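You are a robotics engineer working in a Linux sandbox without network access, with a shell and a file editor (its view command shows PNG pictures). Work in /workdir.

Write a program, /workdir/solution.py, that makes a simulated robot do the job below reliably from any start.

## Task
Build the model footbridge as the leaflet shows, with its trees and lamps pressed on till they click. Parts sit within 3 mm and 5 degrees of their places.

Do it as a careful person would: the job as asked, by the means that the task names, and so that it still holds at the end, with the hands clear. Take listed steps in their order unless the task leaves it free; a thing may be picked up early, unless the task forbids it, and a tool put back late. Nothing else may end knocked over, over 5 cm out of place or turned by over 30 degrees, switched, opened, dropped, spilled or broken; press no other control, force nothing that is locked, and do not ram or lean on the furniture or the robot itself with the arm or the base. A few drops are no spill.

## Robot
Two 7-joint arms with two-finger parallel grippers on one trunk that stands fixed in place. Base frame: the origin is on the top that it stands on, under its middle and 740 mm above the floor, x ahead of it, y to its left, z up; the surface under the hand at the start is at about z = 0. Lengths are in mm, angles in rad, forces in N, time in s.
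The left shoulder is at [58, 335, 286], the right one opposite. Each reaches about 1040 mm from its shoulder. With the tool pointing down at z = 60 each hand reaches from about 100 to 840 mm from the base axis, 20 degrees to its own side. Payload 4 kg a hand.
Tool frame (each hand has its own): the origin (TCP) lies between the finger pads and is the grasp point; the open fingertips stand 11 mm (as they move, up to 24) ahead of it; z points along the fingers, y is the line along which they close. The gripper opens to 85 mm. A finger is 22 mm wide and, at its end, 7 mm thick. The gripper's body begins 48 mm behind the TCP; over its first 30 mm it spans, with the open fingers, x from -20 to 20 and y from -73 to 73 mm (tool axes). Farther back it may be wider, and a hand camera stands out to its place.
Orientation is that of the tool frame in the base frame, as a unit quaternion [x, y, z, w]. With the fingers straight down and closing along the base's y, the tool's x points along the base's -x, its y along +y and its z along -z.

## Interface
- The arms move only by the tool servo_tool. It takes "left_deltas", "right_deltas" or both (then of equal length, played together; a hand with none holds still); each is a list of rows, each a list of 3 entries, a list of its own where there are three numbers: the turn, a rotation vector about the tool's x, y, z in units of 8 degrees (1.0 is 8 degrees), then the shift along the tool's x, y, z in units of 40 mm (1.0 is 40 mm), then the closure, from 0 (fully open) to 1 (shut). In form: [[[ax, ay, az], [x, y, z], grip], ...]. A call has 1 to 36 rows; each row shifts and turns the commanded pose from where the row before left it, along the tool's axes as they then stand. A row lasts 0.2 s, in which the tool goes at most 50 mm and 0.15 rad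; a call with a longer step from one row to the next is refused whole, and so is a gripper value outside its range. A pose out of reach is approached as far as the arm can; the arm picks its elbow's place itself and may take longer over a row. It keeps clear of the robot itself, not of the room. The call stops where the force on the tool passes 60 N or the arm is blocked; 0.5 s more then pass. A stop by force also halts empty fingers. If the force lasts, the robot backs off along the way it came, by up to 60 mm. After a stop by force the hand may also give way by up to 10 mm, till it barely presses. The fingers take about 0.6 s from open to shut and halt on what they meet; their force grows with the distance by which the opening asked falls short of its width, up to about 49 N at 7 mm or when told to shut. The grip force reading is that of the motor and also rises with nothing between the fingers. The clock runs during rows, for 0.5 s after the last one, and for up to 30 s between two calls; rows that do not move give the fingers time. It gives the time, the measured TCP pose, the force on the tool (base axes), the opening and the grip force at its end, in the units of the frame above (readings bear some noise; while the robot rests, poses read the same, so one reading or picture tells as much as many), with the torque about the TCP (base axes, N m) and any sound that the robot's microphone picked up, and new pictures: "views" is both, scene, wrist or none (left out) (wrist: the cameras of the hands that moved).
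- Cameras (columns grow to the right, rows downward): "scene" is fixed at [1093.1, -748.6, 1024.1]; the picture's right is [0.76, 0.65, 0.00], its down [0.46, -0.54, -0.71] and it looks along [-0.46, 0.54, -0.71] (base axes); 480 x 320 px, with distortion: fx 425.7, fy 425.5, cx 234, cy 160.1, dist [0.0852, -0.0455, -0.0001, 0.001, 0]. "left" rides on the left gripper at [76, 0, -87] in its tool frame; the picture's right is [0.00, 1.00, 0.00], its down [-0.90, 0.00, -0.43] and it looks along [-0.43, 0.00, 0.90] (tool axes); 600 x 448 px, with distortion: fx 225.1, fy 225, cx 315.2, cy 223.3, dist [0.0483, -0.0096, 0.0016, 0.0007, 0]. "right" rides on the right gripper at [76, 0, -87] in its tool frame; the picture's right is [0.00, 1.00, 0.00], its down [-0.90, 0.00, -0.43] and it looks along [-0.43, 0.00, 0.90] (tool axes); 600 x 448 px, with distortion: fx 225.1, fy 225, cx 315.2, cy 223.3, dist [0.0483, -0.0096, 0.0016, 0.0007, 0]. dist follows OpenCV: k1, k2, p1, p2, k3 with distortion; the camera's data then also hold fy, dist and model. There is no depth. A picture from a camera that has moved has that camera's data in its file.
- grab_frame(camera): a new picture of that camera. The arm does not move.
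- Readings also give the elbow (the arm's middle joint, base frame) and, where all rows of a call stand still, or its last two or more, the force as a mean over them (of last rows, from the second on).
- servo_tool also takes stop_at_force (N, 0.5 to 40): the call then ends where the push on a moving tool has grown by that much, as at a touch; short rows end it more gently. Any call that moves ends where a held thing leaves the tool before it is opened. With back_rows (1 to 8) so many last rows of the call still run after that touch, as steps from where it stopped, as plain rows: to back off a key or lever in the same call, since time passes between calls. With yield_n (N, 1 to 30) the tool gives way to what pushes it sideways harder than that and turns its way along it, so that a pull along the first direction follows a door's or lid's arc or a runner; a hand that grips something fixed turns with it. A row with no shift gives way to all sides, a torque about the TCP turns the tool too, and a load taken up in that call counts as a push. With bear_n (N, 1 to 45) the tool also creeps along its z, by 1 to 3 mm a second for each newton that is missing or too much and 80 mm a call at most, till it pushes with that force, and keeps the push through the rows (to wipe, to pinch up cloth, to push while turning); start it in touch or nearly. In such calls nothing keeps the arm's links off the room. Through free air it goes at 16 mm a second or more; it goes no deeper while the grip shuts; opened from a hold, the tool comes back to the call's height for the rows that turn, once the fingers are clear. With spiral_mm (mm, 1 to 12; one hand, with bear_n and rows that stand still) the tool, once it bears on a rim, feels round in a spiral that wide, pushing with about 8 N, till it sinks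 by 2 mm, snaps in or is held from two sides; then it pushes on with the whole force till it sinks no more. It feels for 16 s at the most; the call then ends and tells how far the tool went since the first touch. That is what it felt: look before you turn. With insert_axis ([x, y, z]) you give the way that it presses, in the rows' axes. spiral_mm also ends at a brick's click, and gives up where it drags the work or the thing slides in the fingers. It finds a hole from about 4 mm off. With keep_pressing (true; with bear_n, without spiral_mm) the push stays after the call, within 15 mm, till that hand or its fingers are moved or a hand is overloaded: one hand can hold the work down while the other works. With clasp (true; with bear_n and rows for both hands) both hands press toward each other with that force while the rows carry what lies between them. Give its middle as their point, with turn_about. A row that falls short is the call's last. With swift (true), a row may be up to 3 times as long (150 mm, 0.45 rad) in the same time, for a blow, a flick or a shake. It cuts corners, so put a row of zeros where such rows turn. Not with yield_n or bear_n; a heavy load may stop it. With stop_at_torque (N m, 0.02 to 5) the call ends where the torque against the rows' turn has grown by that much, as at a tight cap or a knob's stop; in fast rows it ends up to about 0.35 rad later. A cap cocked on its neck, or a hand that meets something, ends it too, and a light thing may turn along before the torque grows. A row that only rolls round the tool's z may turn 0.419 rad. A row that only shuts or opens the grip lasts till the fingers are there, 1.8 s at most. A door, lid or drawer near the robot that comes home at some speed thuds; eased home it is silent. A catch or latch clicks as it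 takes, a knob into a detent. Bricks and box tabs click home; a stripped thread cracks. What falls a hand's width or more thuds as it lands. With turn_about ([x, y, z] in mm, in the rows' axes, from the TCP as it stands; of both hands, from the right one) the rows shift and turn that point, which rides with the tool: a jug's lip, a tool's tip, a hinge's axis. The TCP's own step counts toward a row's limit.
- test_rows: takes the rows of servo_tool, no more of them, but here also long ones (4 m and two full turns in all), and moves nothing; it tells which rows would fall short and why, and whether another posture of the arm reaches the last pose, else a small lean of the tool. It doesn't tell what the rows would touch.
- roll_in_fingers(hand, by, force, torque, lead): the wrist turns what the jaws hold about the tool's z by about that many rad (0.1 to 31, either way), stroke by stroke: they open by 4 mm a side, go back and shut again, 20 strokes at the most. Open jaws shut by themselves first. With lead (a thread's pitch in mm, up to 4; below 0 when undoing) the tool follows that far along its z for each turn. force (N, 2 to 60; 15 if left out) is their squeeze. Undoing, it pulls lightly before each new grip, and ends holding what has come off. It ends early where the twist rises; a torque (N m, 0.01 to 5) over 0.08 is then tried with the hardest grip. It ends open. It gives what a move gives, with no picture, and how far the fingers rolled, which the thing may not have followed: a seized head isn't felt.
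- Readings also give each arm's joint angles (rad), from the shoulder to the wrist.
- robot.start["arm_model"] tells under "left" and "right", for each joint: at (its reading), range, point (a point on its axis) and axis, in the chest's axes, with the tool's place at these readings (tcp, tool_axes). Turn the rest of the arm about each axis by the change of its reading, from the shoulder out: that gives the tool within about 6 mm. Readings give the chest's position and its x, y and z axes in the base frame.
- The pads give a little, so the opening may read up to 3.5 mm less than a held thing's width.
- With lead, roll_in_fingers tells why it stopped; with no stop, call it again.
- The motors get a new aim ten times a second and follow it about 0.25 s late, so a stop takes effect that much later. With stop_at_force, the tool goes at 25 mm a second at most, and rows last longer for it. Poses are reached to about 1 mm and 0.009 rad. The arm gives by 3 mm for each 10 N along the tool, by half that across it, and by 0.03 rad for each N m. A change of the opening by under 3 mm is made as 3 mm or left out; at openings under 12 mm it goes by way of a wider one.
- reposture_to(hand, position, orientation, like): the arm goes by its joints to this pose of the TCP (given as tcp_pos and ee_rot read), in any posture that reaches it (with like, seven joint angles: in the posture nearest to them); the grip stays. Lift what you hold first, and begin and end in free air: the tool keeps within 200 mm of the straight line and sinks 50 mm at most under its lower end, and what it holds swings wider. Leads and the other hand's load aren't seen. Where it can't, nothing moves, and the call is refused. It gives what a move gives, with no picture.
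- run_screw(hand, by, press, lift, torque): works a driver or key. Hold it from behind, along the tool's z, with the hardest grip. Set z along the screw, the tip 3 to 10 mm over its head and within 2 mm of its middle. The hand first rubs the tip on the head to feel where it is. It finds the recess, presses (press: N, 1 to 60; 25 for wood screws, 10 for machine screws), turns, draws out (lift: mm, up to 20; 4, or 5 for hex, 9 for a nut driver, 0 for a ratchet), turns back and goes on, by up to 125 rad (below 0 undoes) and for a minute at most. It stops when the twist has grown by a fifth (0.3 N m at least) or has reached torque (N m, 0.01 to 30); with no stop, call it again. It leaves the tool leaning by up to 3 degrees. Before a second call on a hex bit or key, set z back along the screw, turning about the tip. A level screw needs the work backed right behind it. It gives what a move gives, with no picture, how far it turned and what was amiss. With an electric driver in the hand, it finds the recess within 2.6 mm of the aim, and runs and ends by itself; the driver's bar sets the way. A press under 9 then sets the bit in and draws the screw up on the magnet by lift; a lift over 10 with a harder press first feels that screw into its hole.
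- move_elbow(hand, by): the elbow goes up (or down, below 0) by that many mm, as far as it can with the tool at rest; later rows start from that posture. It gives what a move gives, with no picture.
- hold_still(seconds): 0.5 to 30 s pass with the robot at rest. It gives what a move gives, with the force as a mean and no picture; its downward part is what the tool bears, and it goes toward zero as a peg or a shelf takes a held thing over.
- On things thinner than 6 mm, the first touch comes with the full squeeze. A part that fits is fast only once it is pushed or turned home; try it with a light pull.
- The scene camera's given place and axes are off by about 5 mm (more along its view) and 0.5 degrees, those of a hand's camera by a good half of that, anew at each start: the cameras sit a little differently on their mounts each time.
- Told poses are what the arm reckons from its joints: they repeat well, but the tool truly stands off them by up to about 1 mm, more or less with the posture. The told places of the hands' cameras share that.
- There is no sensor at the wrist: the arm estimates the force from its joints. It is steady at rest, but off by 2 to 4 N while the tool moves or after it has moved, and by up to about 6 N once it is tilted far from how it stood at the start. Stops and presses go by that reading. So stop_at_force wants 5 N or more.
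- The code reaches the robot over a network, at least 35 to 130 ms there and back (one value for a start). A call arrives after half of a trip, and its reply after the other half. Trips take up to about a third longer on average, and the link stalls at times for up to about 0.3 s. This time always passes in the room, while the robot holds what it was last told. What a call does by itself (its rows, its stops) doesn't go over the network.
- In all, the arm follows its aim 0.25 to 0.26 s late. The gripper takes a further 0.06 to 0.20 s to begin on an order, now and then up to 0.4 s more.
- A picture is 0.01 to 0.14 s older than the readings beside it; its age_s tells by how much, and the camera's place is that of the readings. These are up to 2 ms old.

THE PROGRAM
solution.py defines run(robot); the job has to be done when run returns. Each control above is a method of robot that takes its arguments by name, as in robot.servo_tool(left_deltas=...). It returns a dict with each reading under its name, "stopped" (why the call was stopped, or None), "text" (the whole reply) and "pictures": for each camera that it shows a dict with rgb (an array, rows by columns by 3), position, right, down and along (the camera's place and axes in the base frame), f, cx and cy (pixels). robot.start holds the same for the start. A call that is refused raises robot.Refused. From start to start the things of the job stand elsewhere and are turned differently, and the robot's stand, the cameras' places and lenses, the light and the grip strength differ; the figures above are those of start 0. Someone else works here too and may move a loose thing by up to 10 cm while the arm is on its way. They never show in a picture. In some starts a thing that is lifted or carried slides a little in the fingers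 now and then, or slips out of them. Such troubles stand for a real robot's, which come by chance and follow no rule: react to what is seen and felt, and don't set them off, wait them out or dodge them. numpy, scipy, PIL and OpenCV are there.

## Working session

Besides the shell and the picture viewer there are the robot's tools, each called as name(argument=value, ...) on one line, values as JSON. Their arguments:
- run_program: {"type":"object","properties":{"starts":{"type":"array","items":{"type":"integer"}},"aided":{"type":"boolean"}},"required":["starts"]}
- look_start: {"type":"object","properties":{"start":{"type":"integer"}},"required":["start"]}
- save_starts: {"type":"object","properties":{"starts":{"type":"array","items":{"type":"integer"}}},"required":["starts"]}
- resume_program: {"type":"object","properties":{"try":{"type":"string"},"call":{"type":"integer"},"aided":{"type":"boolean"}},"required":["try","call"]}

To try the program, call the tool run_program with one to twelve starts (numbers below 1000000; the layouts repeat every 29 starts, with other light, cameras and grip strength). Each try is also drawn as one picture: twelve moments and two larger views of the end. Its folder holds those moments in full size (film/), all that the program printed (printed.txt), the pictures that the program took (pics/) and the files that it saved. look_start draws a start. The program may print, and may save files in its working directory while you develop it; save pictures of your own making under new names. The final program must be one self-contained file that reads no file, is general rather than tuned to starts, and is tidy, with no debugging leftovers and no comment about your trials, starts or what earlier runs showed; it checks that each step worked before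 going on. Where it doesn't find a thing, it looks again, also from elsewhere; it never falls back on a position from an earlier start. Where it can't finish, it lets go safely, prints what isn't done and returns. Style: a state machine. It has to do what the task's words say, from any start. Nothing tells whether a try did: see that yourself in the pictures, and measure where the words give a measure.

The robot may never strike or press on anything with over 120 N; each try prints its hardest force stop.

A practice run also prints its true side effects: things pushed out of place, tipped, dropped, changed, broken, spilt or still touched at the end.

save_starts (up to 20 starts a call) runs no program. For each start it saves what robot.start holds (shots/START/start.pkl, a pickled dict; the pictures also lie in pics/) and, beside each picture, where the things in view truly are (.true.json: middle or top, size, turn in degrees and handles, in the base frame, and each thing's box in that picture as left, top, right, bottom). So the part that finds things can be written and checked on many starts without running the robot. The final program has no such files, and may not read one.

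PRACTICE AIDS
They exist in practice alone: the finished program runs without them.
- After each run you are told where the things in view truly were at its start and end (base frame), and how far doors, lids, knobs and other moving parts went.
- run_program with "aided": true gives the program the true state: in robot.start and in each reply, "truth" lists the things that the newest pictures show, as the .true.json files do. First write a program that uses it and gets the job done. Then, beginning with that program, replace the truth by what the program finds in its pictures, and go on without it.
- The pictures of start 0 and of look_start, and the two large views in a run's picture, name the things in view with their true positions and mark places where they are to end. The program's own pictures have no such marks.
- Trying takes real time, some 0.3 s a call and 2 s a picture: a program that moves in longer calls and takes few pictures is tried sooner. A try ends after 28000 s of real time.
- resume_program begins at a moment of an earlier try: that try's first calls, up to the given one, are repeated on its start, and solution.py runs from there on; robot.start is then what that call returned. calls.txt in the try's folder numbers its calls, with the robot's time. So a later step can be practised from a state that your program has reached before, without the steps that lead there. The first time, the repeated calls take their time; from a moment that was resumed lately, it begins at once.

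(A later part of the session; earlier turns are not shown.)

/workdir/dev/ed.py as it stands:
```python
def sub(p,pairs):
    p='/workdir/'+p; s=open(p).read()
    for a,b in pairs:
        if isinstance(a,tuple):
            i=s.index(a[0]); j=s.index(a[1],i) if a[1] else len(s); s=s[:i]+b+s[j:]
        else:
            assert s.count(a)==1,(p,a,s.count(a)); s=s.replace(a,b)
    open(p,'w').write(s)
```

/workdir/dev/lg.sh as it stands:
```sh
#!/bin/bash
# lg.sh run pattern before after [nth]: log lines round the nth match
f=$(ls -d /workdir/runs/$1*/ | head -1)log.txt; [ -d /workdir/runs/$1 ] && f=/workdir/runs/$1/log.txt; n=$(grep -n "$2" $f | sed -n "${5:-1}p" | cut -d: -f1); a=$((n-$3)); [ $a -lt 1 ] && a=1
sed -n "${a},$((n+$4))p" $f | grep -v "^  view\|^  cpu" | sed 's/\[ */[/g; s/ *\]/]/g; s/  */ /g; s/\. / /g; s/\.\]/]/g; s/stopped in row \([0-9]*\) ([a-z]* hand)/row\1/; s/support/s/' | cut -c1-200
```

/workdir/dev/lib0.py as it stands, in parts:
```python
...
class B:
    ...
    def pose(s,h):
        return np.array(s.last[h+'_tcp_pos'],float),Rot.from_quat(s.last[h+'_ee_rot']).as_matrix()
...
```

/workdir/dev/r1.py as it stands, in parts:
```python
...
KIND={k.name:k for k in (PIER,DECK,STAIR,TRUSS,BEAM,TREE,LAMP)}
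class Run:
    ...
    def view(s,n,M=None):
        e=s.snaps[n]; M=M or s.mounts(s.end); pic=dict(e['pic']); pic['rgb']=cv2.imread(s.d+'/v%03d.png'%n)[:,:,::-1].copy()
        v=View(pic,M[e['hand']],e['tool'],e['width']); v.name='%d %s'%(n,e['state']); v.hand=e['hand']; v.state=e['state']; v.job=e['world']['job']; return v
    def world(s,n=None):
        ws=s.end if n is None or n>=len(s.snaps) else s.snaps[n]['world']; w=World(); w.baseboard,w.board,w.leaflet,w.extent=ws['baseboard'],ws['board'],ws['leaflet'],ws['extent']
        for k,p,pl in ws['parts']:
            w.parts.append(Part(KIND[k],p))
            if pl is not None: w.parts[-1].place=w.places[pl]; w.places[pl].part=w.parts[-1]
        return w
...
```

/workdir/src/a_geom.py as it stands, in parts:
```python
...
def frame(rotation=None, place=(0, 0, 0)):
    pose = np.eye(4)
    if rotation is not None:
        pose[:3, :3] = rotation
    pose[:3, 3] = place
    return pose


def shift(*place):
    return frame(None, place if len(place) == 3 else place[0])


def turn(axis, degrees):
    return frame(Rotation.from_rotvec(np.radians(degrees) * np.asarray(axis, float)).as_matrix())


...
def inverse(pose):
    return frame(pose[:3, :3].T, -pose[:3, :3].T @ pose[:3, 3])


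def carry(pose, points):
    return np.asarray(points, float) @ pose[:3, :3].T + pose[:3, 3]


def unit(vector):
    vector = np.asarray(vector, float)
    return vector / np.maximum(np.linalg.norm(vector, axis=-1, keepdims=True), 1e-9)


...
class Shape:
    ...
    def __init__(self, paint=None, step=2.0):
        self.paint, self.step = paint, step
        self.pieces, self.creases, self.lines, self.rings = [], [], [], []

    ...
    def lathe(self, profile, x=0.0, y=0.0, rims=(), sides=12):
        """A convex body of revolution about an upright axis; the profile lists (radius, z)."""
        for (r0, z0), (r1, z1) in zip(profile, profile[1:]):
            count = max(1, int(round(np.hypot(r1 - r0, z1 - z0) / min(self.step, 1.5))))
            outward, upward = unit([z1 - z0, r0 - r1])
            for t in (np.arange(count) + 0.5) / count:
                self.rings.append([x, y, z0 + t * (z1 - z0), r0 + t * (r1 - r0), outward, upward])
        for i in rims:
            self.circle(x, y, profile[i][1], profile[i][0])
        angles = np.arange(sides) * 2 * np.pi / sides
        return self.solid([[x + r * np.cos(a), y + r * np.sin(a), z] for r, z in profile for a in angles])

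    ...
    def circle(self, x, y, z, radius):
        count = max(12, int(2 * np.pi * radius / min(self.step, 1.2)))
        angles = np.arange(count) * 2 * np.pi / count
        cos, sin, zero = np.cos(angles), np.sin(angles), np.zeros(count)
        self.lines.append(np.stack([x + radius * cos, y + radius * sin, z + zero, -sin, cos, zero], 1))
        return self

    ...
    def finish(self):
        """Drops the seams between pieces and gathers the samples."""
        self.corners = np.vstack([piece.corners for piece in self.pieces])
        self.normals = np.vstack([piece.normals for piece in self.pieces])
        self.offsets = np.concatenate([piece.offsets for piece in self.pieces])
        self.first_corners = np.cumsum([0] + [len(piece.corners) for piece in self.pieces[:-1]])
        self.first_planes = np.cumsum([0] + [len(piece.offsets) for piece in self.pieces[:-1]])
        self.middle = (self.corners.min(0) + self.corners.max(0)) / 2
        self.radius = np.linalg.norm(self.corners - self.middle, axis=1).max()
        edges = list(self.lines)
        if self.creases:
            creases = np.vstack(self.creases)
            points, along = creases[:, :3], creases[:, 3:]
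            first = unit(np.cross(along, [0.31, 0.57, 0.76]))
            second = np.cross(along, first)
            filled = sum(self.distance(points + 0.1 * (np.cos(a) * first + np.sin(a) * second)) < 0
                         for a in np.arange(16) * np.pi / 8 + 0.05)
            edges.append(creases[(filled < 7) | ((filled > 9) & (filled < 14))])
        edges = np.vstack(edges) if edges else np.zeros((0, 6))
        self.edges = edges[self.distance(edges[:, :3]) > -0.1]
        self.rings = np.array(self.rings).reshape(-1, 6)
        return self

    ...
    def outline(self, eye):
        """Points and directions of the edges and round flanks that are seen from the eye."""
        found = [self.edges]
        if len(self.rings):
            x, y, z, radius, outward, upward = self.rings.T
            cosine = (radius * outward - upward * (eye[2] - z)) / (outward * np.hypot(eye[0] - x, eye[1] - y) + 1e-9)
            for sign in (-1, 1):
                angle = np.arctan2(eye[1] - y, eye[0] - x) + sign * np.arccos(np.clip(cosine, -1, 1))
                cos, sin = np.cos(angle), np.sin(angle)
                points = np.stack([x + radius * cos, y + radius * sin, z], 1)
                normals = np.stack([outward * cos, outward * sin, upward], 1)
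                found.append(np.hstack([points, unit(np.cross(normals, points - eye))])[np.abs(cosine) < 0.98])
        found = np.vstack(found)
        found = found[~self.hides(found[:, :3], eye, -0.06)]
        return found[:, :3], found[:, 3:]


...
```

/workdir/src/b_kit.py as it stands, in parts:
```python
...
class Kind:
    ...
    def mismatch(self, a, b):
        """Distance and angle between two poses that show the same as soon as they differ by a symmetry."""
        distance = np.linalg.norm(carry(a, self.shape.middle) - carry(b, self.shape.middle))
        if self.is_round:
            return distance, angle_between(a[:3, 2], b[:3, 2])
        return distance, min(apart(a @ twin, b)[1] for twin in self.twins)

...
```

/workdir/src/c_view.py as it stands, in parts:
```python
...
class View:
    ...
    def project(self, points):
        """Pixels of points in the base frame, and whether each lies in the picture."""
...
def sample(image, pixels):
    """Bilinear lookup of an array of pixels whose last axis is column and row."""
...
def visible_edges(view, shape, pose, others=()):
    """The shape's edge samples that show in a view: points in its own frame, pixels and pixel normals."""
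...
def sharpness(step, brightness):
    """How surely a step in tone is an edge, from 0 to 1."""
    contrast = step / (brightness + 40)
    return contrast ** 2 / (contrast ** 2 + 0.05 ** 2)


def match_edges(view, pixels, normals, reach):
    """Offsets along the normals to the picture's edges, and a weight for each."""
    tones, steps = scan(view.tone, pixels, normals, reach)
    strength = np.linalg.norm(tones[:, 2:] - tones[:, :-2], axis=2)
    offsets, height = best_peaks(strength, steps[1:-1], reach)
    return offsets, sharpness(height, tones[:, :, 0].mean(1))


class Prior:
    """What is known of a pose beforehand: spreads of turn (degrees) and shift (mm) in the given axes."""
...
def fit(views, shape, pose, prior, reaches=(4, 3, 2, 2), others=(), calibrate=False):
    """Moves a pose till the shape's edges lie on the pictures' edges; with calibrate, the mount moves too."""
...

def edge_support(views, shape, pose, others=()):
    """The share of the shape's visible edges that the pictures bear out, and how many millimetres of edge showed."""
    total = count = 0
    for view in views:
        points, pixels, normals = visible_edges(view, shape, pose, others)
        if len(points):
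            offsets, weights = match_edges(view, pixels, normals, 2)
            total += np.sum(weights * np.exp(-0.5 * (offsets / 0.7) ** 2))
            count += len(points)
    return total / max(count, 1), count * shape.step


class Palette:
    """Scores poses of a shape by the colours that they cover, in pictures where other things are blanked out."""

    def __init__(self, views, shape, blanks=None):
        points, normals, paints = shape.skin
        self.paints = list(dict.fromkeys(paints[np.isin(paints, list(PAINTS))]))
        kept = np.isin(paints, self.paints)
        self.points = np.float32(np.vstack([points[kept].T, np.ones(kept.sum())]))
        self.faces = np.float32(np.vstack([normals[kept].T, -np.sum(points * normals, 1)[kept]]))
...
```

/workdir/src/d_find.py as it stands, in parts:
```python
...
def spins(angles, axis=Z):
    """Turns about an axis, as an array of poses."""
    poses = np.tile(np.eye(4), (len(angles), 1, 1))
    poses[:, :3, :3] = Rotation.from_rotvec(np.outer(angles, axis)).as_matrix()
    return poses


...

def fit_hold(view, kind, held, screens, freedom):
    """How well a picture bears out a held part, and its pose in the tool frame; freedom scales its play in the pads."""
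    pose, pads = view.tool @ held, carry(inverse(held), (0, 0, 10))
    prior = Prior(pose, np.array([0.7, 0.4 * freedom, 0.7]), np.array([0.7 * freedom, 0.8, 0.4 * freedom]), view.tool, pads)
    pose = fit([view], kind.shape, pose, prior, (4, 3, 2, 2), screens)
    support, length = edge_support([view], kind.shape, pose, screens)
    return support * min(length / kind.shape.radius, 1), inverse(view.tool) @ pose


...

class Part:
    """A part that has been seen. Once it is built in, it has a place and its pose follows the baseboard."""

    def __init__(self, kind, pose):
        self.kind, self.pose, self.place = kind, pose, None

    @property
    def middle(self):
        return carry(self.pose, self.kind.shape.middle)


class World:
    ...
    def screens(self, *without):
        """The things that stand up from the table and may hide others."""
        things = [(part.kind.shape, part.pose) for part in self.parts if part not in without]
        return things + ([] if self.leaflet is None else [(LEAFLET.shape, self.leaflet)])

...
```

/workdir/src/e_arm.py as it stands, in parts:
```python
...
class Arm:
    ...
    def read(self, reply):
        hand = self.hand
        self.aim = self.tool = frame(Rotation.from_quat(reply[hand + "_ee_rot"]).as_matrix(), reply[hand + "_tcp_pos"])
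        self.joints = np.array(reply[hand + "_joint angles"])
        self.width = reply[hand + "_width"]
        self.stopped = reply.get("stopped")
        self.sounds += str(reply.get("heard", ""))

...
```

View /workdir/pics/a.png

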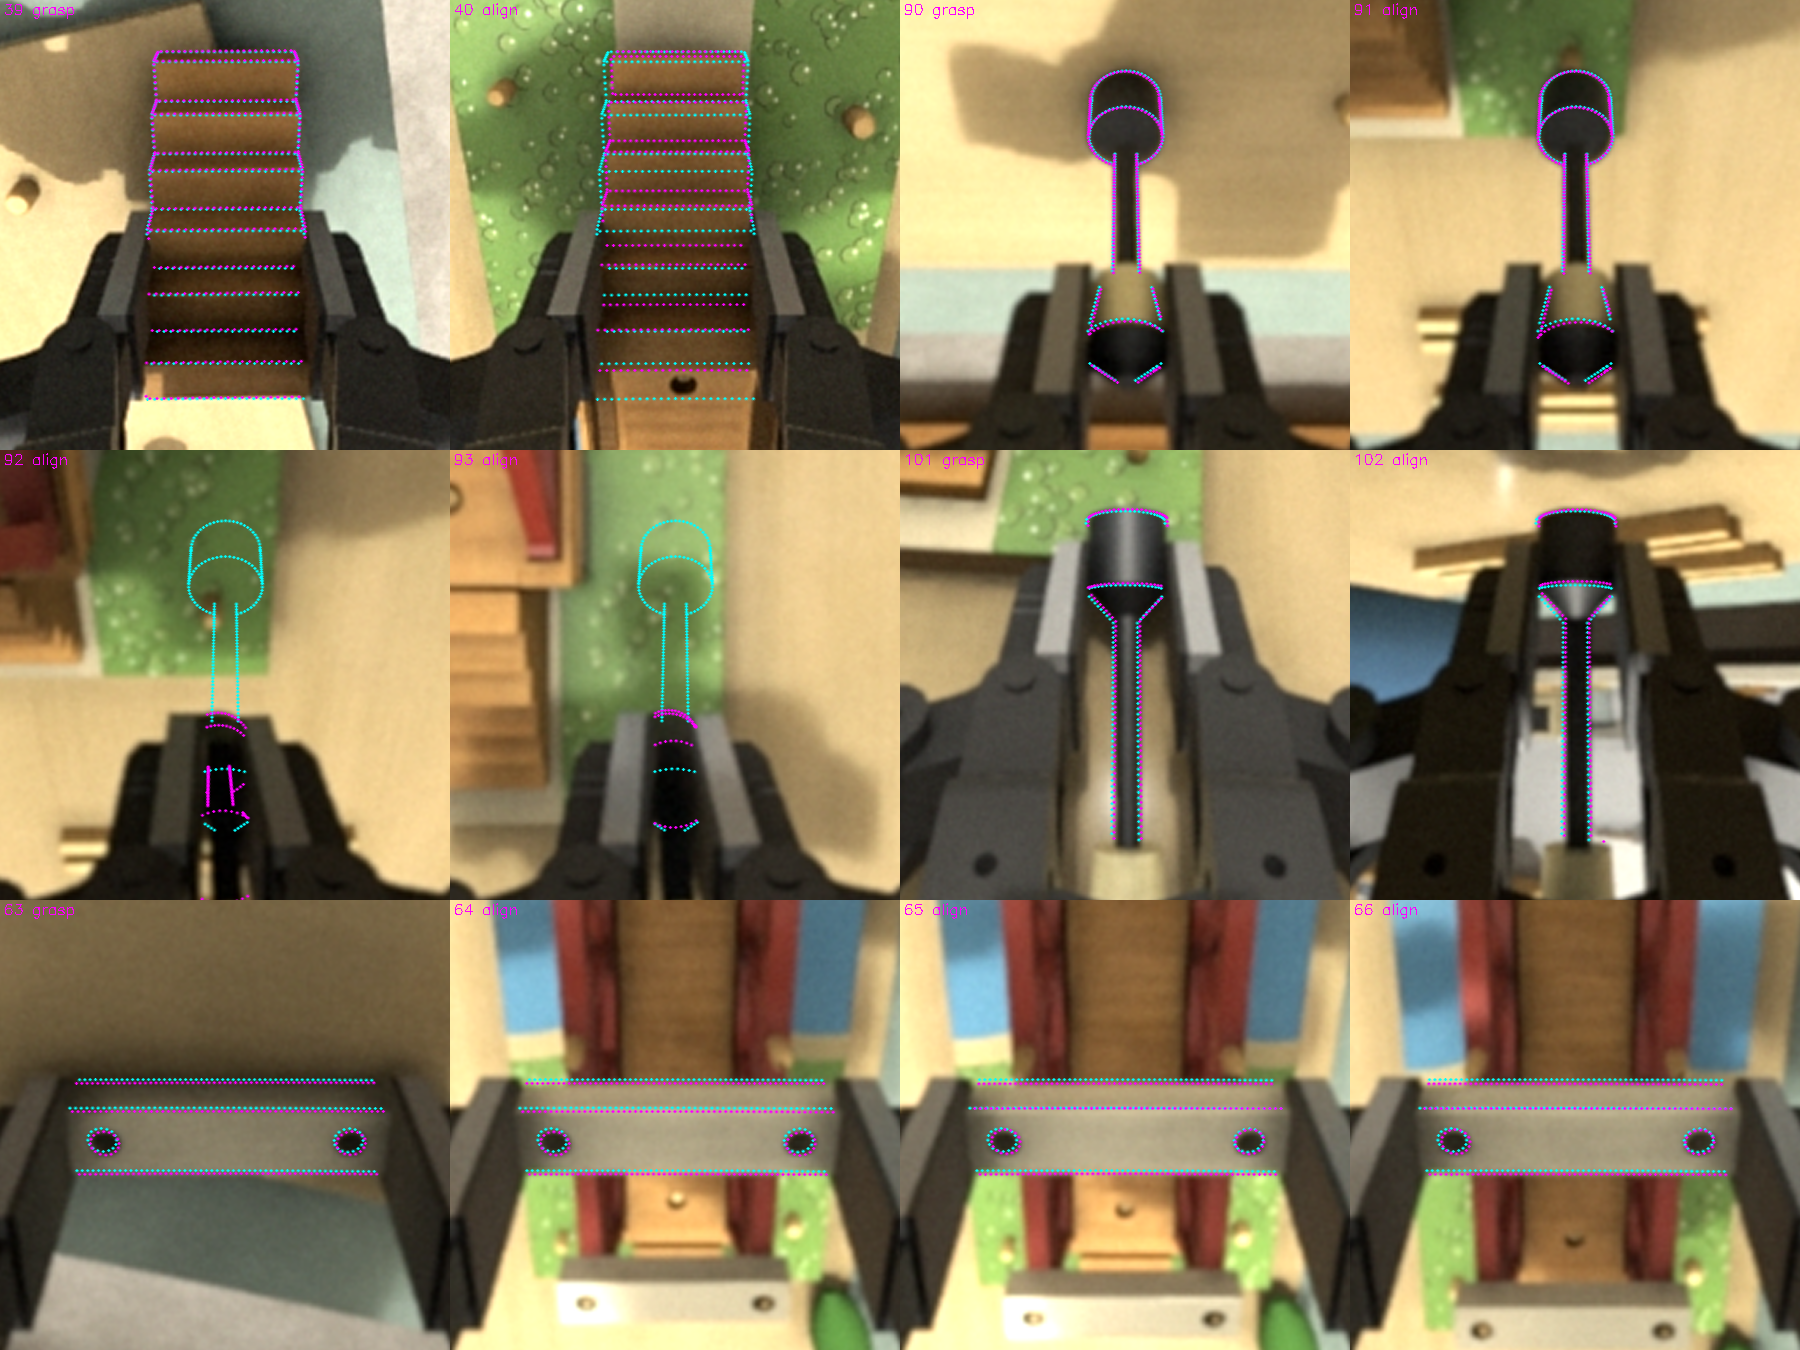

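```bash
cd /workdir && python3 - <<'E'
exec(open('/workdir/dev/ed.py').read())
sub('src/a_geom.py',[
("        self.pieces, self.creases, self.lines, self.rings = [], [], [], []","        self.pieces, self.creases, self.lines, self.rings, self.bends = [], [], [], [], []"),
(("        for (r0, z0), (r1, z1) in zip(profile, profile[1:]):","        angles = np.arange(sides)"),
'''        slopes = [unit([z1 - z0, r0 - r1]) for (r0, z0), (r1, z1) in zip(profile, profile[1:])]
        for (r0, z0), (r1, z1), slope in zip(profile, profile[1:], slopes):
            count = max(1, int(round(np.hypot(r1 - r0, z1 - z0) / min(self.step, 1.5))))
            for t in (np.arange(count) + 0.5) / count:
                self.rings.append([x, y, z0 + t * (z1 - z0), r0 + t * (r1 - r0), *slope])
        for i, (radius, z) in enumerate(profile):
            if i in rims:
                self.circle(x, y, z, radius)
            elif 0 < i < len(slopes):
                rim = self.circle(x, y, z, radius).lines.pop()
                self.bends += list(np.hstack([rim] + [np.cross(rim[:, 3:], Z) * out + up * Z for out, up in slopes[i - 1:i + 1]]))
'''),
("        self.rings = np.array(self.rings).reshape(-1, 6)\n","        self.rings, self.bends = np.reshape(self.rings, (-1, 6)), np.reshape(self.bends, (-1, 12))\n"),
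("        found = [self.edges]\n",
'''        below, above = (np.sum(self.bends[:, i:i + 3] * (eye - self.bends[:, :3]), 1) for i in (6, 9))
        found = [self.edges, self.bends[below * above < 0, :6]]
'''),
])
sub('src/c_view.py',[
(("def edge_support(","class Palette"),
'''def borne_out(view, pixels, normals):
    """How well the picture bears out an edge at each pixel, from 0 to 1."""
    offsets, weights = match_edges(view, pixels, normals, 2)
    return weights * np.exp(-0.5 * (offsets / 0.7) ** 2)


def edge_support(views, shape, pose, others=()):
    """The share of the shape's visible edges that the pictures bear out, and how many millimetres of edge showed."""
    shares = np.concatenate([[]] + [borne_out(view, *visible_edges(view, shape, pose, others)[1:]) for view in views])
    return shares.sum() / max(len(shares), 1), len(shares) * shape.step


''')])
sub('src/d_find.py',[
(("def fit_hold(","class Part:"),
'''class Hold:
    """How a part sits in a hand: its pose in the tool frame, and those of its edges that the hand's camera showed."""

    def __init__(self, view, kind, pose, screens, freedom=1):
        """Fits the part near a pose; freedom scales its play in the pads."""
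        guess, pads = view.tool @ pose, carry(inverse(pose), (0, 0, 10))
        prior = Prior(guess, np.array([0.7, 0.4 * freedom, 0.7]), np.array([0.7, 0.8, 0.4]) * [freedom, 1, freedom], view.tool, pads)
        self.kind, self.pose = kind, inverse(view.tool) @ fit([view], kind.shape, guess, prior, (4, 3, 2, 2), screens)
        points, pixels, normals = visible_edges(view, kind.shape, view.tool @ self.pose, screens)
        shares = borne_out(view, pixels, normals)
        self.support = shares.sum() / max(len(shares), kind.shape.radius / kind.shape.step)
        self.marks, self.normals = points[shares > 0.4], normals[shares > 0.4]

    def pixels(self, view, poses):
        """Where the marks would show, for each of some poses in the tool frame."""
        poses = view.tool @ poses
        placed = np.einsum("nij,kj->nki", poses[:, :3, :3], self.marks) + poses[:, None, :3, 3]
        return view.project(placed.reshape(-1, 3))[0].reshape(len(poses), -1, 2)

    def match(self, view, pose):
        return borne_out(view, self.pixels(view, pose[None])[0], self.normals).sum() / max(len(self.marks), 1)

    def slid(self, view, screens, random, count=5000):
        """The hold to which a later picture shows the part to have slid between the pads, or None."""
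        slides = spins(random.normal(0, 0.2, count) * random.random(count), Y)
        slides[:, :3, 3] = random.normal(0, 1, (count, 3)) * [3, 0, 5] - 2 * view.tool[2, :3] * [1, 0, 1]
        pixels = self.pixels(view, slides @ self.pose)
        inner, outer = (sample(view.tone, pixels + side * self.normals) for side in (-1.3, 1.3))
        scores = sharpness(np.linalg.norm(outer - inner, axis=2) / 3, (inner + outer)[..., 0] / 2).sum(1)
        best = max((Hold(view, self.kind, slide @ self.pose, screens, 5) for slide in slides[np.argsort(-scores)[:12]]),
                   key=lambda hold: self.match(view, hold.pose))
        self.debug = self.match(view, best.pose), self.match(view, self.pose), best  #DEV
        return best if self.match(view, best.pose) > self.match(view, self.pose) + 0.15 else None


''')])
E
cat > dev/h1.py <<'E'
exec(open('/workdir/dev/r1.py').read())
# slide detector: real pairs (grasp, first align) and made-up slides
rng=np.random.default_rng(1); N=int(A2[0])
for name in A2[1:]:
    r=Run(name); out=[]
    for n,e in enumerate(r.snaps[:-2]):
        if e['state']=='grasp' and r.snaps[n+1]['state']=='align':
            g=r.view(n); a=r.view(n+1); j=a.job; k=KIND[j['kind']]; w=r.world(n); part=w.parts[j['index']]; sc=w.screens(part)
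            h=Hold(g,k,inverse(g.tool)@r.world(n).parts[j['index']].pose,sc); true=h.pose
            t0=time.time(); s=h.slid(a,sc,rng); m1,m0,b=h.debug
            line='%3d %-5s n%3d s%.2f null %.2f best %.2f d%.1f/%.1f %s t%.1f|'%(n,k.name[:5],len(h.marks),h.support,m0,m1,*k.mismatch(b.pose,true),'SLID' if s else '    ',time.time()-t0)
            for i in range(N):
                sl=shift(0,0,10)@turn(Y,rng.normal(0,4))@shift(0,0,-10); sl[:3,3]+=-a.tool[2,:3]*[1,0,1]*rng.uniform(2,9)
                h.pose=inverse(sl)@true; s=h.slid(a,sc,rng); m1,m0,b=h.debug
                line+=' %+.2f %.1f/%.1f%s'%(m1-m0,*k.mismatch(b.pose,true),' ' if s else '!')
            print(name[-2:],line,flush=True)
E
(python3 dev/h1.py 2 010_start0 010_start2 010_start3 > /tmp/h1a.txt &  python3 dev/h1.py 2 010_start18 010_start25 010_start11 > /tmp/h1b.txt; wait); cat /tmp/h1a.txt /tmp/h1b.txt | sed 's/null //; s/best //'
```

```text
t0  21 pier  n165 s0.67 0.76 0.76 d0.2/0.2      t0.6| +0.59 0.2/0.2  +0.58 0.2/0.2 
t0  26 pier  n152 s0.64 0.82 0.84 d0.4/0.3      t0.4| +0.68 0.4/0.3  +0.64 0.4/0.3 
t0  31 deck  n470 s0.68 0.75 0.76 d0.2/0.2      t1.4| +0.51 0.2/0.2  +0.42 0.2/0.2 
t0  36 stair n205 s0.70 0.57 0.58 d0.3/0.1      t0.6| +0.32 0.3/0.1  +0.30 0.3/0.1 
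t0  43 stair n251 s0.82 0.74 0.76 d0.1/0.4      t1.2| +0.61 0.1/0.4  +0.62 0.1/0.4 
t0  47 stair n185 s0.78 0.86 0.91 d0.4/0.1      t0.5| +0.65 0.4/0.2  +0.60 0.4/0.1 
t0  51 stair n284 s0.61 0.64 0.69 d0.8/1.8      t0.6| +0.37 0.7/1.8  +0.36 0.8/1.8 
t0  55 truss n218 s0.80 0.71 0.75 d2.2/0.2      t0.7| +0.12 2.2/0.2! +0.30 3.0/0.3 
t0  60 truss n197 s0.75 0.75 0.77 d0.4/0.3      t1.0| +0.10 0.5/0.3! +0.28 2.3/2.4 
t0  65 cross n147 s0.71 0.79 0.85 d0.3/2.2      t0.8| +0.76 0.9/2.5  +0.73 0.7/2.4 
t0  69 cross n194 s0.74 0.68 0.79 d2.3/4.0      t0.7| +0.69 2.1/3.9  +0.62 2.6/3.7 
t0  79 cross n191 s0.82 0.77 0.78 d0.8/1.1      t0.8| +0.66 0.8/1.0  +0.72 0.7/1.0 
t0  83 tree  n224 s0.86 0.78 0.79 d0.5/0.3      t0.7| +0.53 0.5/0.2  +0.55 0.4/0.4 
t0  87 tree  n211 s0.82 0.81 0.81 d0.4/0.2      t0.6| +0.50 0.5/0.2  +0.53 0.4/0.1 
t0  91 tree  n192 s0.75 0.79 0.80 d0.4/0.1      t0.9| +0.23 0.1/0.1  +0.51 0.0/0.2 
t0  95 tree  n196 s0.79 0.79 0.79 d0.1/0.1      t0.6| +0.51 0.1/0.0  +0.44 0.1/0.0 
t0  99 lamp  n193 s0.76 0.85 0.86 d0.7/0.2      t0.5| +0.50 0.7/0.2  +0.56 0.7/0.2 
t0 103 lamp  n221 s0.84 0.91 0.91 d0.2/0.1      t0.5| +0.32 0.1/0.0  +0.38 0.1/0.0 
t2  20 pier  n138 s0.66 0.65 0.66 d0.2/0.4      t0.5| +0.34 0.3/0.5  +0.41 0.3/0.4 
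t2  25 pier  n151 s0.68 0.63 0.65 d0.2/0.1      t0.5| +0.44 0.2/0.1  +0.39 0.2/0.1 
t2  30 deck  n407 s0.59 0.67 0.69 d0.3/0.2      t1.1| +0.52 0.4/0.3  +0.52 0.3/0.2 
t2  35 stair n259 s0.58 0.61 0.65 d0.2/0.8      t0.6| +0.39 0.2/0.5  +0.41 0.2/0.5 
t2  39 stair n286 s0.57 0.24 0.71 d7.1/7.2 SLID t0.7| +0.49 7.0/7.3  +0.54 7.0/7.3 
t2  44 truss n209 s0.75 0.70 0.72 d0.4/0.2      t0.7| +0.13 0.5/0.3! +0.25 0.4/0.2 
t2  49 truss n204 s0.74 0.65 0.68 d0.5/0.5      t0.5| +0.17 0.5/0.5  +0.18 0.5/0.5 
t2  54 cross n134 s0.57 0.56 0.57 d1.5/0.4      t0.8| +0.53 1.3/0.0  +0.52 1.5/0.3 
t2  58 cross n141 s0.58 0.53 0.64 d1.7/3.6      t0.4| +0.53 1.4/3.7  +0.58 1.6/3.6 
t2  63 cross n138 s0.51 0.59 0.67 d1.2/4.6      t0.6| +0.55 1.3/4.2  +0.65 1.2/4.3 
t2  69 tree  n213 s0.77 0.77 0.78 d0.4/0.5      t0.5| +0.62 0.4/0.7  +0.61 0.4/0.4 
t2  73 tree  n200 s0.78 0.80 0.80 d0.5/0.2      t0.6| +0.51 0.7/0.4  +0.54 0.4/0.2 
t2  77 tree  n102 s0.84 0.90 0.93 d0.4/0.7      t0.4| +0.44 0.3/0.6  +0.46 0.4/0.7 
t2  81 tree  n191 s0.68 0.71 0.74 d1.3/0.5      t0.6| +0.49 1.3/0.5  +0.44 1.5/0.6 
t2  85 lamp  n199 s0.76 0.82 0.85 d2.1/0.5      t0.5| +0.37 2.1/0.5  +0.35 2.1/0.5 
t2  90 lamp  n199 s0.73 0.86 0.86 d1.2/0.2      t0.6| +0.31 0.8/0.2  +0.44 1.5/0.2 
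t2 101 lamp  n128 s0.74 0.76 0.88 d3.8/0.2      t0.4| +0.47 4.2/0.7  +0.32 4.5/0.5 
t2 107 lamp  n190 s0.70 0.80 0.83 d1.3/0.2      t0.5| +0.51 1.9/0.3  +0.38 2.1/0.3 
t3  21 pier  n161 s0.80 0.66 0.72 d0.3/0.5      t0.7| +0.28 0.3/0.5  +0.47 0.3/0.5 
t3  32 pier  n175 s0.84 0.75 0.79 d0.5/0.4      t0.5| +0.57 0.5/0.4  +0.66 0.6/0.4 
t3  36 pier  n151 s0.70 0.73 0.74 d0.1/0.1      t0.5| +0.40 0.1/0.1  +0.53 0.1/0.1 
t3  41 deck  n385 s0.54 0.68 0.69 d0.6/0.3      t0.9| +0.43 0.8/0.3  +0.49 0.5/0.3 
t3  46 stair n206 s0.67 0.48 0.54 d3.2/5.4      t0.5| +0.34 3.2/5.4  +0.39 3.1/5.4 
t3  53 stair n298 s0.63 0.63 0.66 d0.6/1.7      t0.7| +0.39 0.6/1.6  +0.43 0.6/1.8 
t3  57 truss n204 s0.69 0.81 0.82 d0.1/0.1      t0.6| +0.34 0.1/0.1  +0.37 0.1/0.1 
t3  63 truss n210 s0.72 0.55 0.68 d3.2/0.2      t0.5| +0.22 3.2/0.2  +0.23 3.2/0.2 
t3  72 truss n208 s0.71 0.60 0.65 d2.1/2.0      t0.5| +0.24 1.7/2.1  +0.25 2.4/2.8 
t3  77 cross n123 s0.74 0.73 0.75 d0.6/0.4      t0.3| +0.41 0.5/0.3  +0.46 0.5/0.3 
t3  81 cross n165 s0.70 0.67 0.69 d1.9/3.9      t0.4| +0.57 0.9/2.8  +0.63 1.1/3.4 
t3  85 cross n107 s0.51 0.20 0.77 d2.3/2.7 SLID t0.3| +0.66 2.0/5.5  +0.58 2.5/0.2 
t3  90 tree  n140 s0.58 0.70 0.77 d0.5/1.5      t0.4| +0.61 0.5/1.5  +0.46 0.6/1.5 
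t3 117 tree  n177 s0.76 0.81 0.82 d0.2/0.1      t0.4| +0.65 0.6/0.2  +0.66 0.6/0.2 
t3 121 tree  n203 s0.80 0.72 0.72 d0.3/0.1      t0.4| +0.47 0.4/0.1  +0.32 0.5/0.2 
t3 127 tree  n203 s0.80 0.75 0.76 d0.5/0.2      t0.4| +0.53 0.1/0.1  +0.53 0.3/0.1 
t3 150 tree  n217 s0.72 0.65 0.71 d1.2/2.0      t0.5| +0.55 1.2/2.1  +0.58 1.2/2.0 
t3 154 tree  n194 s0.74 0.75 0.76 d0.6/0.4      t0.4| +0.66 0.4/0.2  +0.66 0.4/0.2 
t3 158 lamp  n183 s0.68 0.82 0.83 d0.7/0.1      t0.4| +0.42 1.2/0.2  +0.35 0.8/0.2 
18  21 cross n155 s0.63 0.64 0.69 d1.4/2.6      t0.5| +0.56 1.5/3.2  +0.53 1.5/2.9 
18  26 pier  n134 s0.70 0.74 0.75 d0.2/0.4      t0.4| +0.48 0.2/0.4  +0.43 0.2/0.4 
18  31 pier  n141 s0.71 0.72 0.72 d0.4/0.2      t0.5| +0.45 0.3/0.2  +0.35 0.4/0.2 
18  36 deck  n506 s0.71 0.71 0.72 d0.2/0.1      t1.1| +0.45 0.2/0.1  +0.41 0.2/0.1 
18  41 stair n257 s0.63 0.67 0.67 d0.3/0.1      t0.5| +0.50 0.4/0.3  +0.49 0.3/0.1 
18  45 stair n195 s0.63 0.46 0.58 d2.4/4.1      t0.5| +0.19 0.2/0.3  +0.28 2.4/4.1 
18  69 stair n224 s0.78 0.81 0.81 d0.3/0.9      t0.5| +0.56 0.3/0.9  +0.61 0.2/0.4 
18  73 stair n201 s0.79 0.75 0.80 d0.1/0.8      t0.5| +0.54 0.1/0.8  +0.55 0.2/0.8 
18  77 stair n222 s0.61 0.51 0.54 d0.3/0.2      t0.7| +0.26 6.2/5.8  +0.16 5.7/8.6 
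18  81 truss n205 s0.79 0.61 0.66 d1.9/0.5      t0.7| +0.16 3.9/0.9  +0.11 2.1/0.6!
18  86 truss n203 s0.75 0.65 0.66 d0.3/0.2      t0.6| +0.16 0.2/0.2  +0.11 0.1/0.2!
18  91 cross n140 s0.58 0.56 0.63 d1.0/4.1      t0.8| +0.56 1.2/3.7  +0.42 1.0/4.3 
18  96 cross n121 s0.77 0.71 0.72 d0.9/0.5      t0.4| +0.33 0.9/0.4  +0.41 1.1/0.7 
18 100 cross n143 s0.56 0.65 0.73 d0.9/4.5      t0.6| +0.59 1.3/4.4  +0.60 1.0/4.1 
18 105 tree  n 67 s0.58 0.69 0.95 d2.9/1.2 SLID t0.5| +0.67 2.8/0.9  +0.76 2.9/0.7 
18 110 tree  n203 s0.80 0.80 0.80 d0.2/0.1      t0.9| +0.49 0.0/0.1  +0.45 0.3/0.2 
18 114 tree  n106 s0.80 0.86 0.94 d1.3/0.1      t0.4| +0.55 1.2/0.1  +0.50 1.0/0.5 
18 119 tree  n191 s0.74 0.75 0.76 d0.9/0.2      t0.6| +0.41 0.7/0.1  +0.48 0.8/0.2 
18 123 lamp  n210 s0.80 0.85 0.86 d0.9/0.2      t0.5| +0.39 0.7/0.2  +0.50 0.7/0.2 
18 127 lamp  n223 s0.84 0.90 0.90 d0.3/0.1      t0.6| +0.36 0.3/0.1  +0.36 0.3/0.1 
25  21 pier  n138 s0.68 0.28 0.73 d6.4/0.7 SLID t0.3| +0.51 6.4/0.7  +0.49 6.4/0.7 
25  27 pier  n166 s0.67 0.81 0.82 d0.4/0.2      t0.4| +0.59 0.3/0.2  +0.53 0.4/0.2 
25  32 deck  n337 s0.55 0.68 0.69 d0.4/0.1      t0.9| +0.38 0.3/0.1  +0.54 0.3/0.1 
25  37 stair n282 s0.57 0.65 0.70 d0.6/1.8      t0.8| +0.44 0.6/1.8  +0.41 0.6/1.9 
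25  41 stair n211 s0.67 0.64 0.65 d0.1/0.3      t0.6| +0.33 0.1/0.4  +0.50 0.1/0.3 
25  45 stair n202 s0.58 0.45 0.54 d9.7/4.1      t0.6| +0.15 4.7/5.5  +0.21 9.8/4.2 
25  57 stair n167 s0.48 0.49 0.57 d13.7/2.8      t0.5| +0.19 13.9/2.4  +0.24 10.7/3.8 
25  61 truss n196 s0.73 0.67 0.68 d0.0/0.1      t0.6| +0.10 0.0/0.2! +0.11 0.0/0.1!
25  66 truss n200 s0.76 0.68 0.74 d0.2/0.2      t0.7| +0.31 0.2/0.2  +0.21 0.2/0.2 
25  71 cross n162 s0.63 0.67 0.74 d0.8/4.2      t0.8| +0.63 0.8/3.8  +0.53 0.7/4.0 
25  76 cross n138 s0.58 0.77 0.80 d1.0/2.9      t0.5| +0.53 0.5/3.1  +0.55 0.8/2.8 
25  80 cross n100 s0.65 0.74 0.75 d0.1/0.1      t0.3| +0.45 0.5/0.4  +0.45 1.5/1.2 
25  84 tree  n264 s0.72 0.77 0.78 d0.1/0.1      t0.8| +0.59 0.1/0.1  +0.59 0.1/0.1 
25  88 tree  n107 s0.79 0.90 0.94 d0.6/0.6      t0.3| +0.38 0.5/0.7  +0.30 0.6/0.7 
25  92 tree  n175 s0.66 0.77 0.77 d0.7/0.4      t0.5| +0.53 0.1/0.1  +0.47 0.1/0.1 
25  96 tree  n192 s0.78 0.81 0.81 d0.1/0.2      t0.6| +0.42 0.1/0.2  +0.63 0.1/0.1 
25 100 tree  n217 s0.82 0.81 0.83 d0.5/0.7      t0.5| +0.52 0.5/0.7  +0.57 0.6/1.0 
25 104 tree  n201 s0.79 0.74 0.75 d0.1/0.1      t0.5| +0.54 0.2/0.1  +0.52 0.1/0.1 
25 108 lamp  n198 s0.78 0.87 0.88 d0.2/0.1      t0.7| +0.41 0.2/0.1  +0.37 0.1/0.1 
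25 112 lamp  n142 s0.58 0.47 0.73 d4.4/1.1 SLID t0.4| +0.61 4.2/1.1  +0.26 4.4/1.1 
11  20 pier  n151 s0.67 0.71 0.72 d0.1/0.2      t0.7| +0.53 0.1/0.2  +0.44 0.1/0.2 
11  25 pier  n 98 s0.65 0.72 0.74 d0.2/0.1      t0.4| +0.38 0.2/0.1  +0.38 0.2/0.1 
11  29 pier  n164 s0.76 0.71 0.75 d0.1/0.5      t0.4| +0.52 0.1/0.5  +0.53 0.1/0.5 
11  34 deck  n452 s0.67 0.74 0.75 d0.2/0.1      t0.9| +0.36 0.2/0.1  +0.52 0.2/0.1 
```

```bash
cd /workdir && dev/lg.sh 010_start3 "plan truss" 8 112 1 | grep -v "^[A-Z]*$\|baseboard\|refit deck\|refit pier\|g0 F" | tail -n +2 | cut -c1-170; dev/lg.sh 010_start2 "plan cross" 0 54 3 | grep -v "^[A-Z]*$\|baseboard\|g0 F" | cut -c1-170
```

```text
 plan truss [505 -435 55] right place 5 cost 9 width 6 open 24/14 lean 0/0 cam -180/-90 tcp in part [0 0 79.44]
 settle: change 0.2 0.0 s 0.72 656
 t416.5 r tcp[505.3 -435.1 92.1] w5.6 g48 F[2 0 4] 
 grip: change [0.2 -0.18 -0.06] r[-0.05 -0.04 -0.13] s 0.70
 t418.3 r tcp[505.6 -435.2 113.6] w5.6 g48 F[0 -0 1] 
 t422.4 r tcp[435.2 -68.8 172.9] w5.6 g47 F[2 1 0] 
 hold: from planned [0.43 0.18 0.66] r[-0.09 -0.01 -0.06] change [0.02 0.03 0.05] r[-0.04 0.03 -0.06] s 0.73 
 t424.5 r tcp[433.6 -68.7 161.9] w5.6 g48 F[2 0 0] off [0.31 -0.43 14.15] 0.35 
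 t426.7 r tcp[434.1 -69.2 155.7] w5.6 g47 F[1 0 1] off [0.14 -0.82 7.95] 0.37 row8: touch 
 t428.3 r tcp[434.1 -68.7 169.2] w5.6 g48 F[0 0 1] off [0.56 -0.93 21.45] 0.28 
 SETBACK the truss stood on a rim
 hold: from planned [0.43 0.18 0.62] r[-0.19 -0.05 -0.14] change [-0 -0 -0.04] r[-0.1 -0.04 -0.08] s 0.63 
 t430.5 r tcp[433.6 -68.7 162.3] w5.6 g48 F[-0 0 2] off [0.3 -0.18 14.33] 0.37 
 t434.1 r tcp[433.7 -68.9 148.1] w5.6 g48 F[0 -0 2] off [0.09 -0.27 0.13] 0.22 row15: touch 
 refit truss [0.6 21.4 40] e[-0.1 0.1 0.1] s 0.58
 plan truss [505 -380 55] right place 6 cost 10 width 6 open 24/14 lean 0/0 cam -180/-90 tcp in part [0 0 79.44]
 settle: change 0.3 0.1 s 0.73 662
 t460.7 r tcp[505 -379.6 91.7] w5.6 g48 F[0 -0 2] 
 grip: change [0.39 0.15 0.05] r[0.2 -0.04 -0.02] s 0.73
 t462.6 r tcp[504.8 -379.3 113.3] w5.6 g48 F[-1 0 1] 
 t470.7 r tcp[480 -78.7 259.8] w6.0 g48 F[0 -0 2] 
 t472.5 r tcp[479.5 -69.7 172.4] w6.0 g48 F[1 0 0] 
 hold: from planned [-0.04 -0.12 0.36] r[-0.33 -0.55 -0.01] change [-0.19 -0.27 0.05] r[-0.3 -0.28 0.02] s 0.57 
 t474.5 r tcp[478.3 -69.3 161.6] w6.0 g48 F[-0 -0 1] off [0.11 -0.53 14.02] 0.32 
 t477.5 r tcp[478.7 -69.6 151.6] w6.0 g48 F[0 -1 1] off [0.25 -0.48 4.02] 0.32 row12: touch 
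 t480.7 r tcp[479 -69.5 151.5] w6.0 g47 F[-0 -1 1] off [0.35 -0.78 3.92] 0.32 row13: touch 
 t482.6 r tcp[478.7 -69.8 168.7] w6.0 g48 F[0 -0 0] off [0.07 -0.71 21.12] 0.37 
 SETBACK the truss stood on a rim
 hold: from planned [0.52 -0.1 1.61] r[-0.44 1.09 -0.16] change [0.55 0.02 1.25] r[-0.11 1.64 -0.16] s 0.61 SLID
 SETBACK the truss slid in the fingers
 t485.2 r tcp[478.1 -68.5 173.7] w6.0 g48 F[1 -1 1] 
 hold: from planned [0.48 0.06 1.61] r[0.25 1.32 -0.17] change [-0.05 0.18 -0] r[0.69 0.23 -0.01] s 0.54 
 t487.5 r tcp[478.8 -68.1 162.7] w6.0 g47 F[-0 -2 0] off [-0.04 -0.4 13.85] 0.40 
 t489.5 r tcp[479 -68.7 158.2] w6.0 g47 F[0 -2 1] off [0.39 -0.48 9.34] 0.35 row7: touch 
 t494.4 r tcp[478.1 -70 151.2] w6.0 g48 F[0 -0 2] off [-3.55 0.06 2.39] 1.60 row10: it sank and bears again, or is held from two sides {'the right tool went since the fir
 t497.6 r tcp[478.6 -70 151.1] w6.0 g48 F[0 -0 2] off [-3.55 -0.44 2.29] 1.60 row11: touch 
 t499.5 r tcp[477.8 -70.5 169.8] w6.0 g48 F[2 0 1] off [-4.04 0.36 20.99] 1.60 
 SETBACK the truss stood on a rim
 hold: from planned [0.49 0.05 1.51] r[0.35 1.63 -0.18] change [0.01 -0 -0.09] r[0.11 0.31 -0.01] s 0.56 
 t501.5 r tcp[478.1 -68.9 162.9] w6.0 g48 F[2 -0 2] off [-0.47 -0.58 14.15] 0.20 
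 t503.9 r tcp[478.2 -68.8 157.1] w6.0 g48 F[2 -2 2] off [0.31 -0.45 8.34] 0.43 row9: touch 
 t510.9 r tcp[480.3 -71.2 151] w6.0 g48 F[-1 0 2] off [-5.98 -1.17 2.34] 2.53 row10: it sank and bears again, or is held from two sides {'the right tool went since the fi
 t513.7 r tcp[481.2 -70.8 150.7] w6.0 g48 F[-4 -2 18] off [-5.7 -2.18 2.05] 2.57 
 t515.6 r tcp[480 -71.2 160.2] w6.0 g48 F[1 -1 0] off [-6.09 -0.99 11.55] 2.57 
 SETBACK the truss stood on a rim
SET_ASIDE
 t518.1 r tcp[578.2 -77.4 106.7] w6.0 g48 F[-0 -1 2] 
 hold: from planned [0.21 0.16 3.28] r[-0.13 -0.8 -0.07] change [-0.22 0.09 1.75] r[-0.48 -2.43 0.11] s 0.74 SLID
 SETBACK the truss slid in the fingers
 plan cross beam [672 -193 17] right place 7 cost 41 width 58 open 76/66 lean 0/0 cam -164/-90 tcp in part [0 0 21.57]
 settle: change 0.8 0.1 s 0.67 252
 t409.4 r tcp[670.6 -192.7 33.4] w58.0 g50 F[-1 2 2] 
 grip: change [-0.33 0.61 -0.01] r[0.03 -0.12 -0.1] s 0.51
 t411.0 r tcp[671.6 -193.2 54.3] w58.0 g50 F[-1 2 1] 
 t415.0 r tcp[454.7 -70.4 189.2] w58.0 g51 F[-0 3 1] 
 hold: from planned [-0.75 0.46 -0.05] r[0.05 -0.02 0.02] change [-0.18 -0.01 0.13] r[-0.07 -0.03 0.1] s 0.63 
 refit truss [-0.7 22.1 39.6] e[-0.1 0.1 -0.1] s 0.42
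 refit truss [-0.2 -22.7 39.4] e[-0.2 0.2 0] s 0.44
 t416.8 r tcp[454.9 -69.9 177.6] w58.0 g51 F[0 2 2] off [0.96 0.01 12.58] 0.16 
 t418.8 r tcp[455.9 -70.1 174.5] w58.0 g50 F[0 3 2] off [0.76 -1.05 9.48] 0.04 row7: touch 
 t420.3 r tcp[455.2 -70.4 185] w58.0 g50 F[0 2 2] off [0.47 -0.28 19.98] 0.16 
 SETBACK the cross beam stood on a rim
 hold: from planned [-0.09 0.44 1.03] r[0.08 -4.78 -0.03] change [0.65 -0.01 1.14] r[0.02 -4.75 -0.05] s 0.71 SLID
 refit truss [-0.7 22 39.6] e[-0 0.1 -0.1] s 0.44
 refit truss [-0.2 -22.8 39.4] e[-0.1 0.2 0] s 0.45
 SETBACK the cross beam slid in the fingers
 t422.6 r tcp[454.7 -70 189.6] w58.0 g50 F[-0 2 2] 
 hold: from planned [-0.09 0.42 0.97] r[0.02 -4.81 0.02] change [0.01 -0.03 -0.06] r[-0.06 -0.04 0.05] s 0.67 
 refit truss [-0.7 22.1 39.6] e[0 0.1 -0.1] s 0.45
 refit truss [-0.2 -22.7 39.4] e[-0.1 0.2 0] s 0.44
 t424.4 r tcp[454.8 -70 178.7] w58.0 g50 F[-1 -0 2] off [0.41 -0.16 12.61] 0.25 
 t427.4 r tcp[455.2 -70.4 167.2] w58.0 g51 F[-0 2 3] off [-0.01 -0.55 1.11] 0.13 row12: touch 
 refit cross beam [-0.9 -0.4 116.3] e[-0.3 0.7 -179.8] s 0.78
 plan tree [371 183 27] left place [413.2 192.7 12] e[0 0 29.8] cost 76 width 30 open 48/38 lean 30/60 cam 104/30 tcp in part [15.37 -0 63.87]
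```

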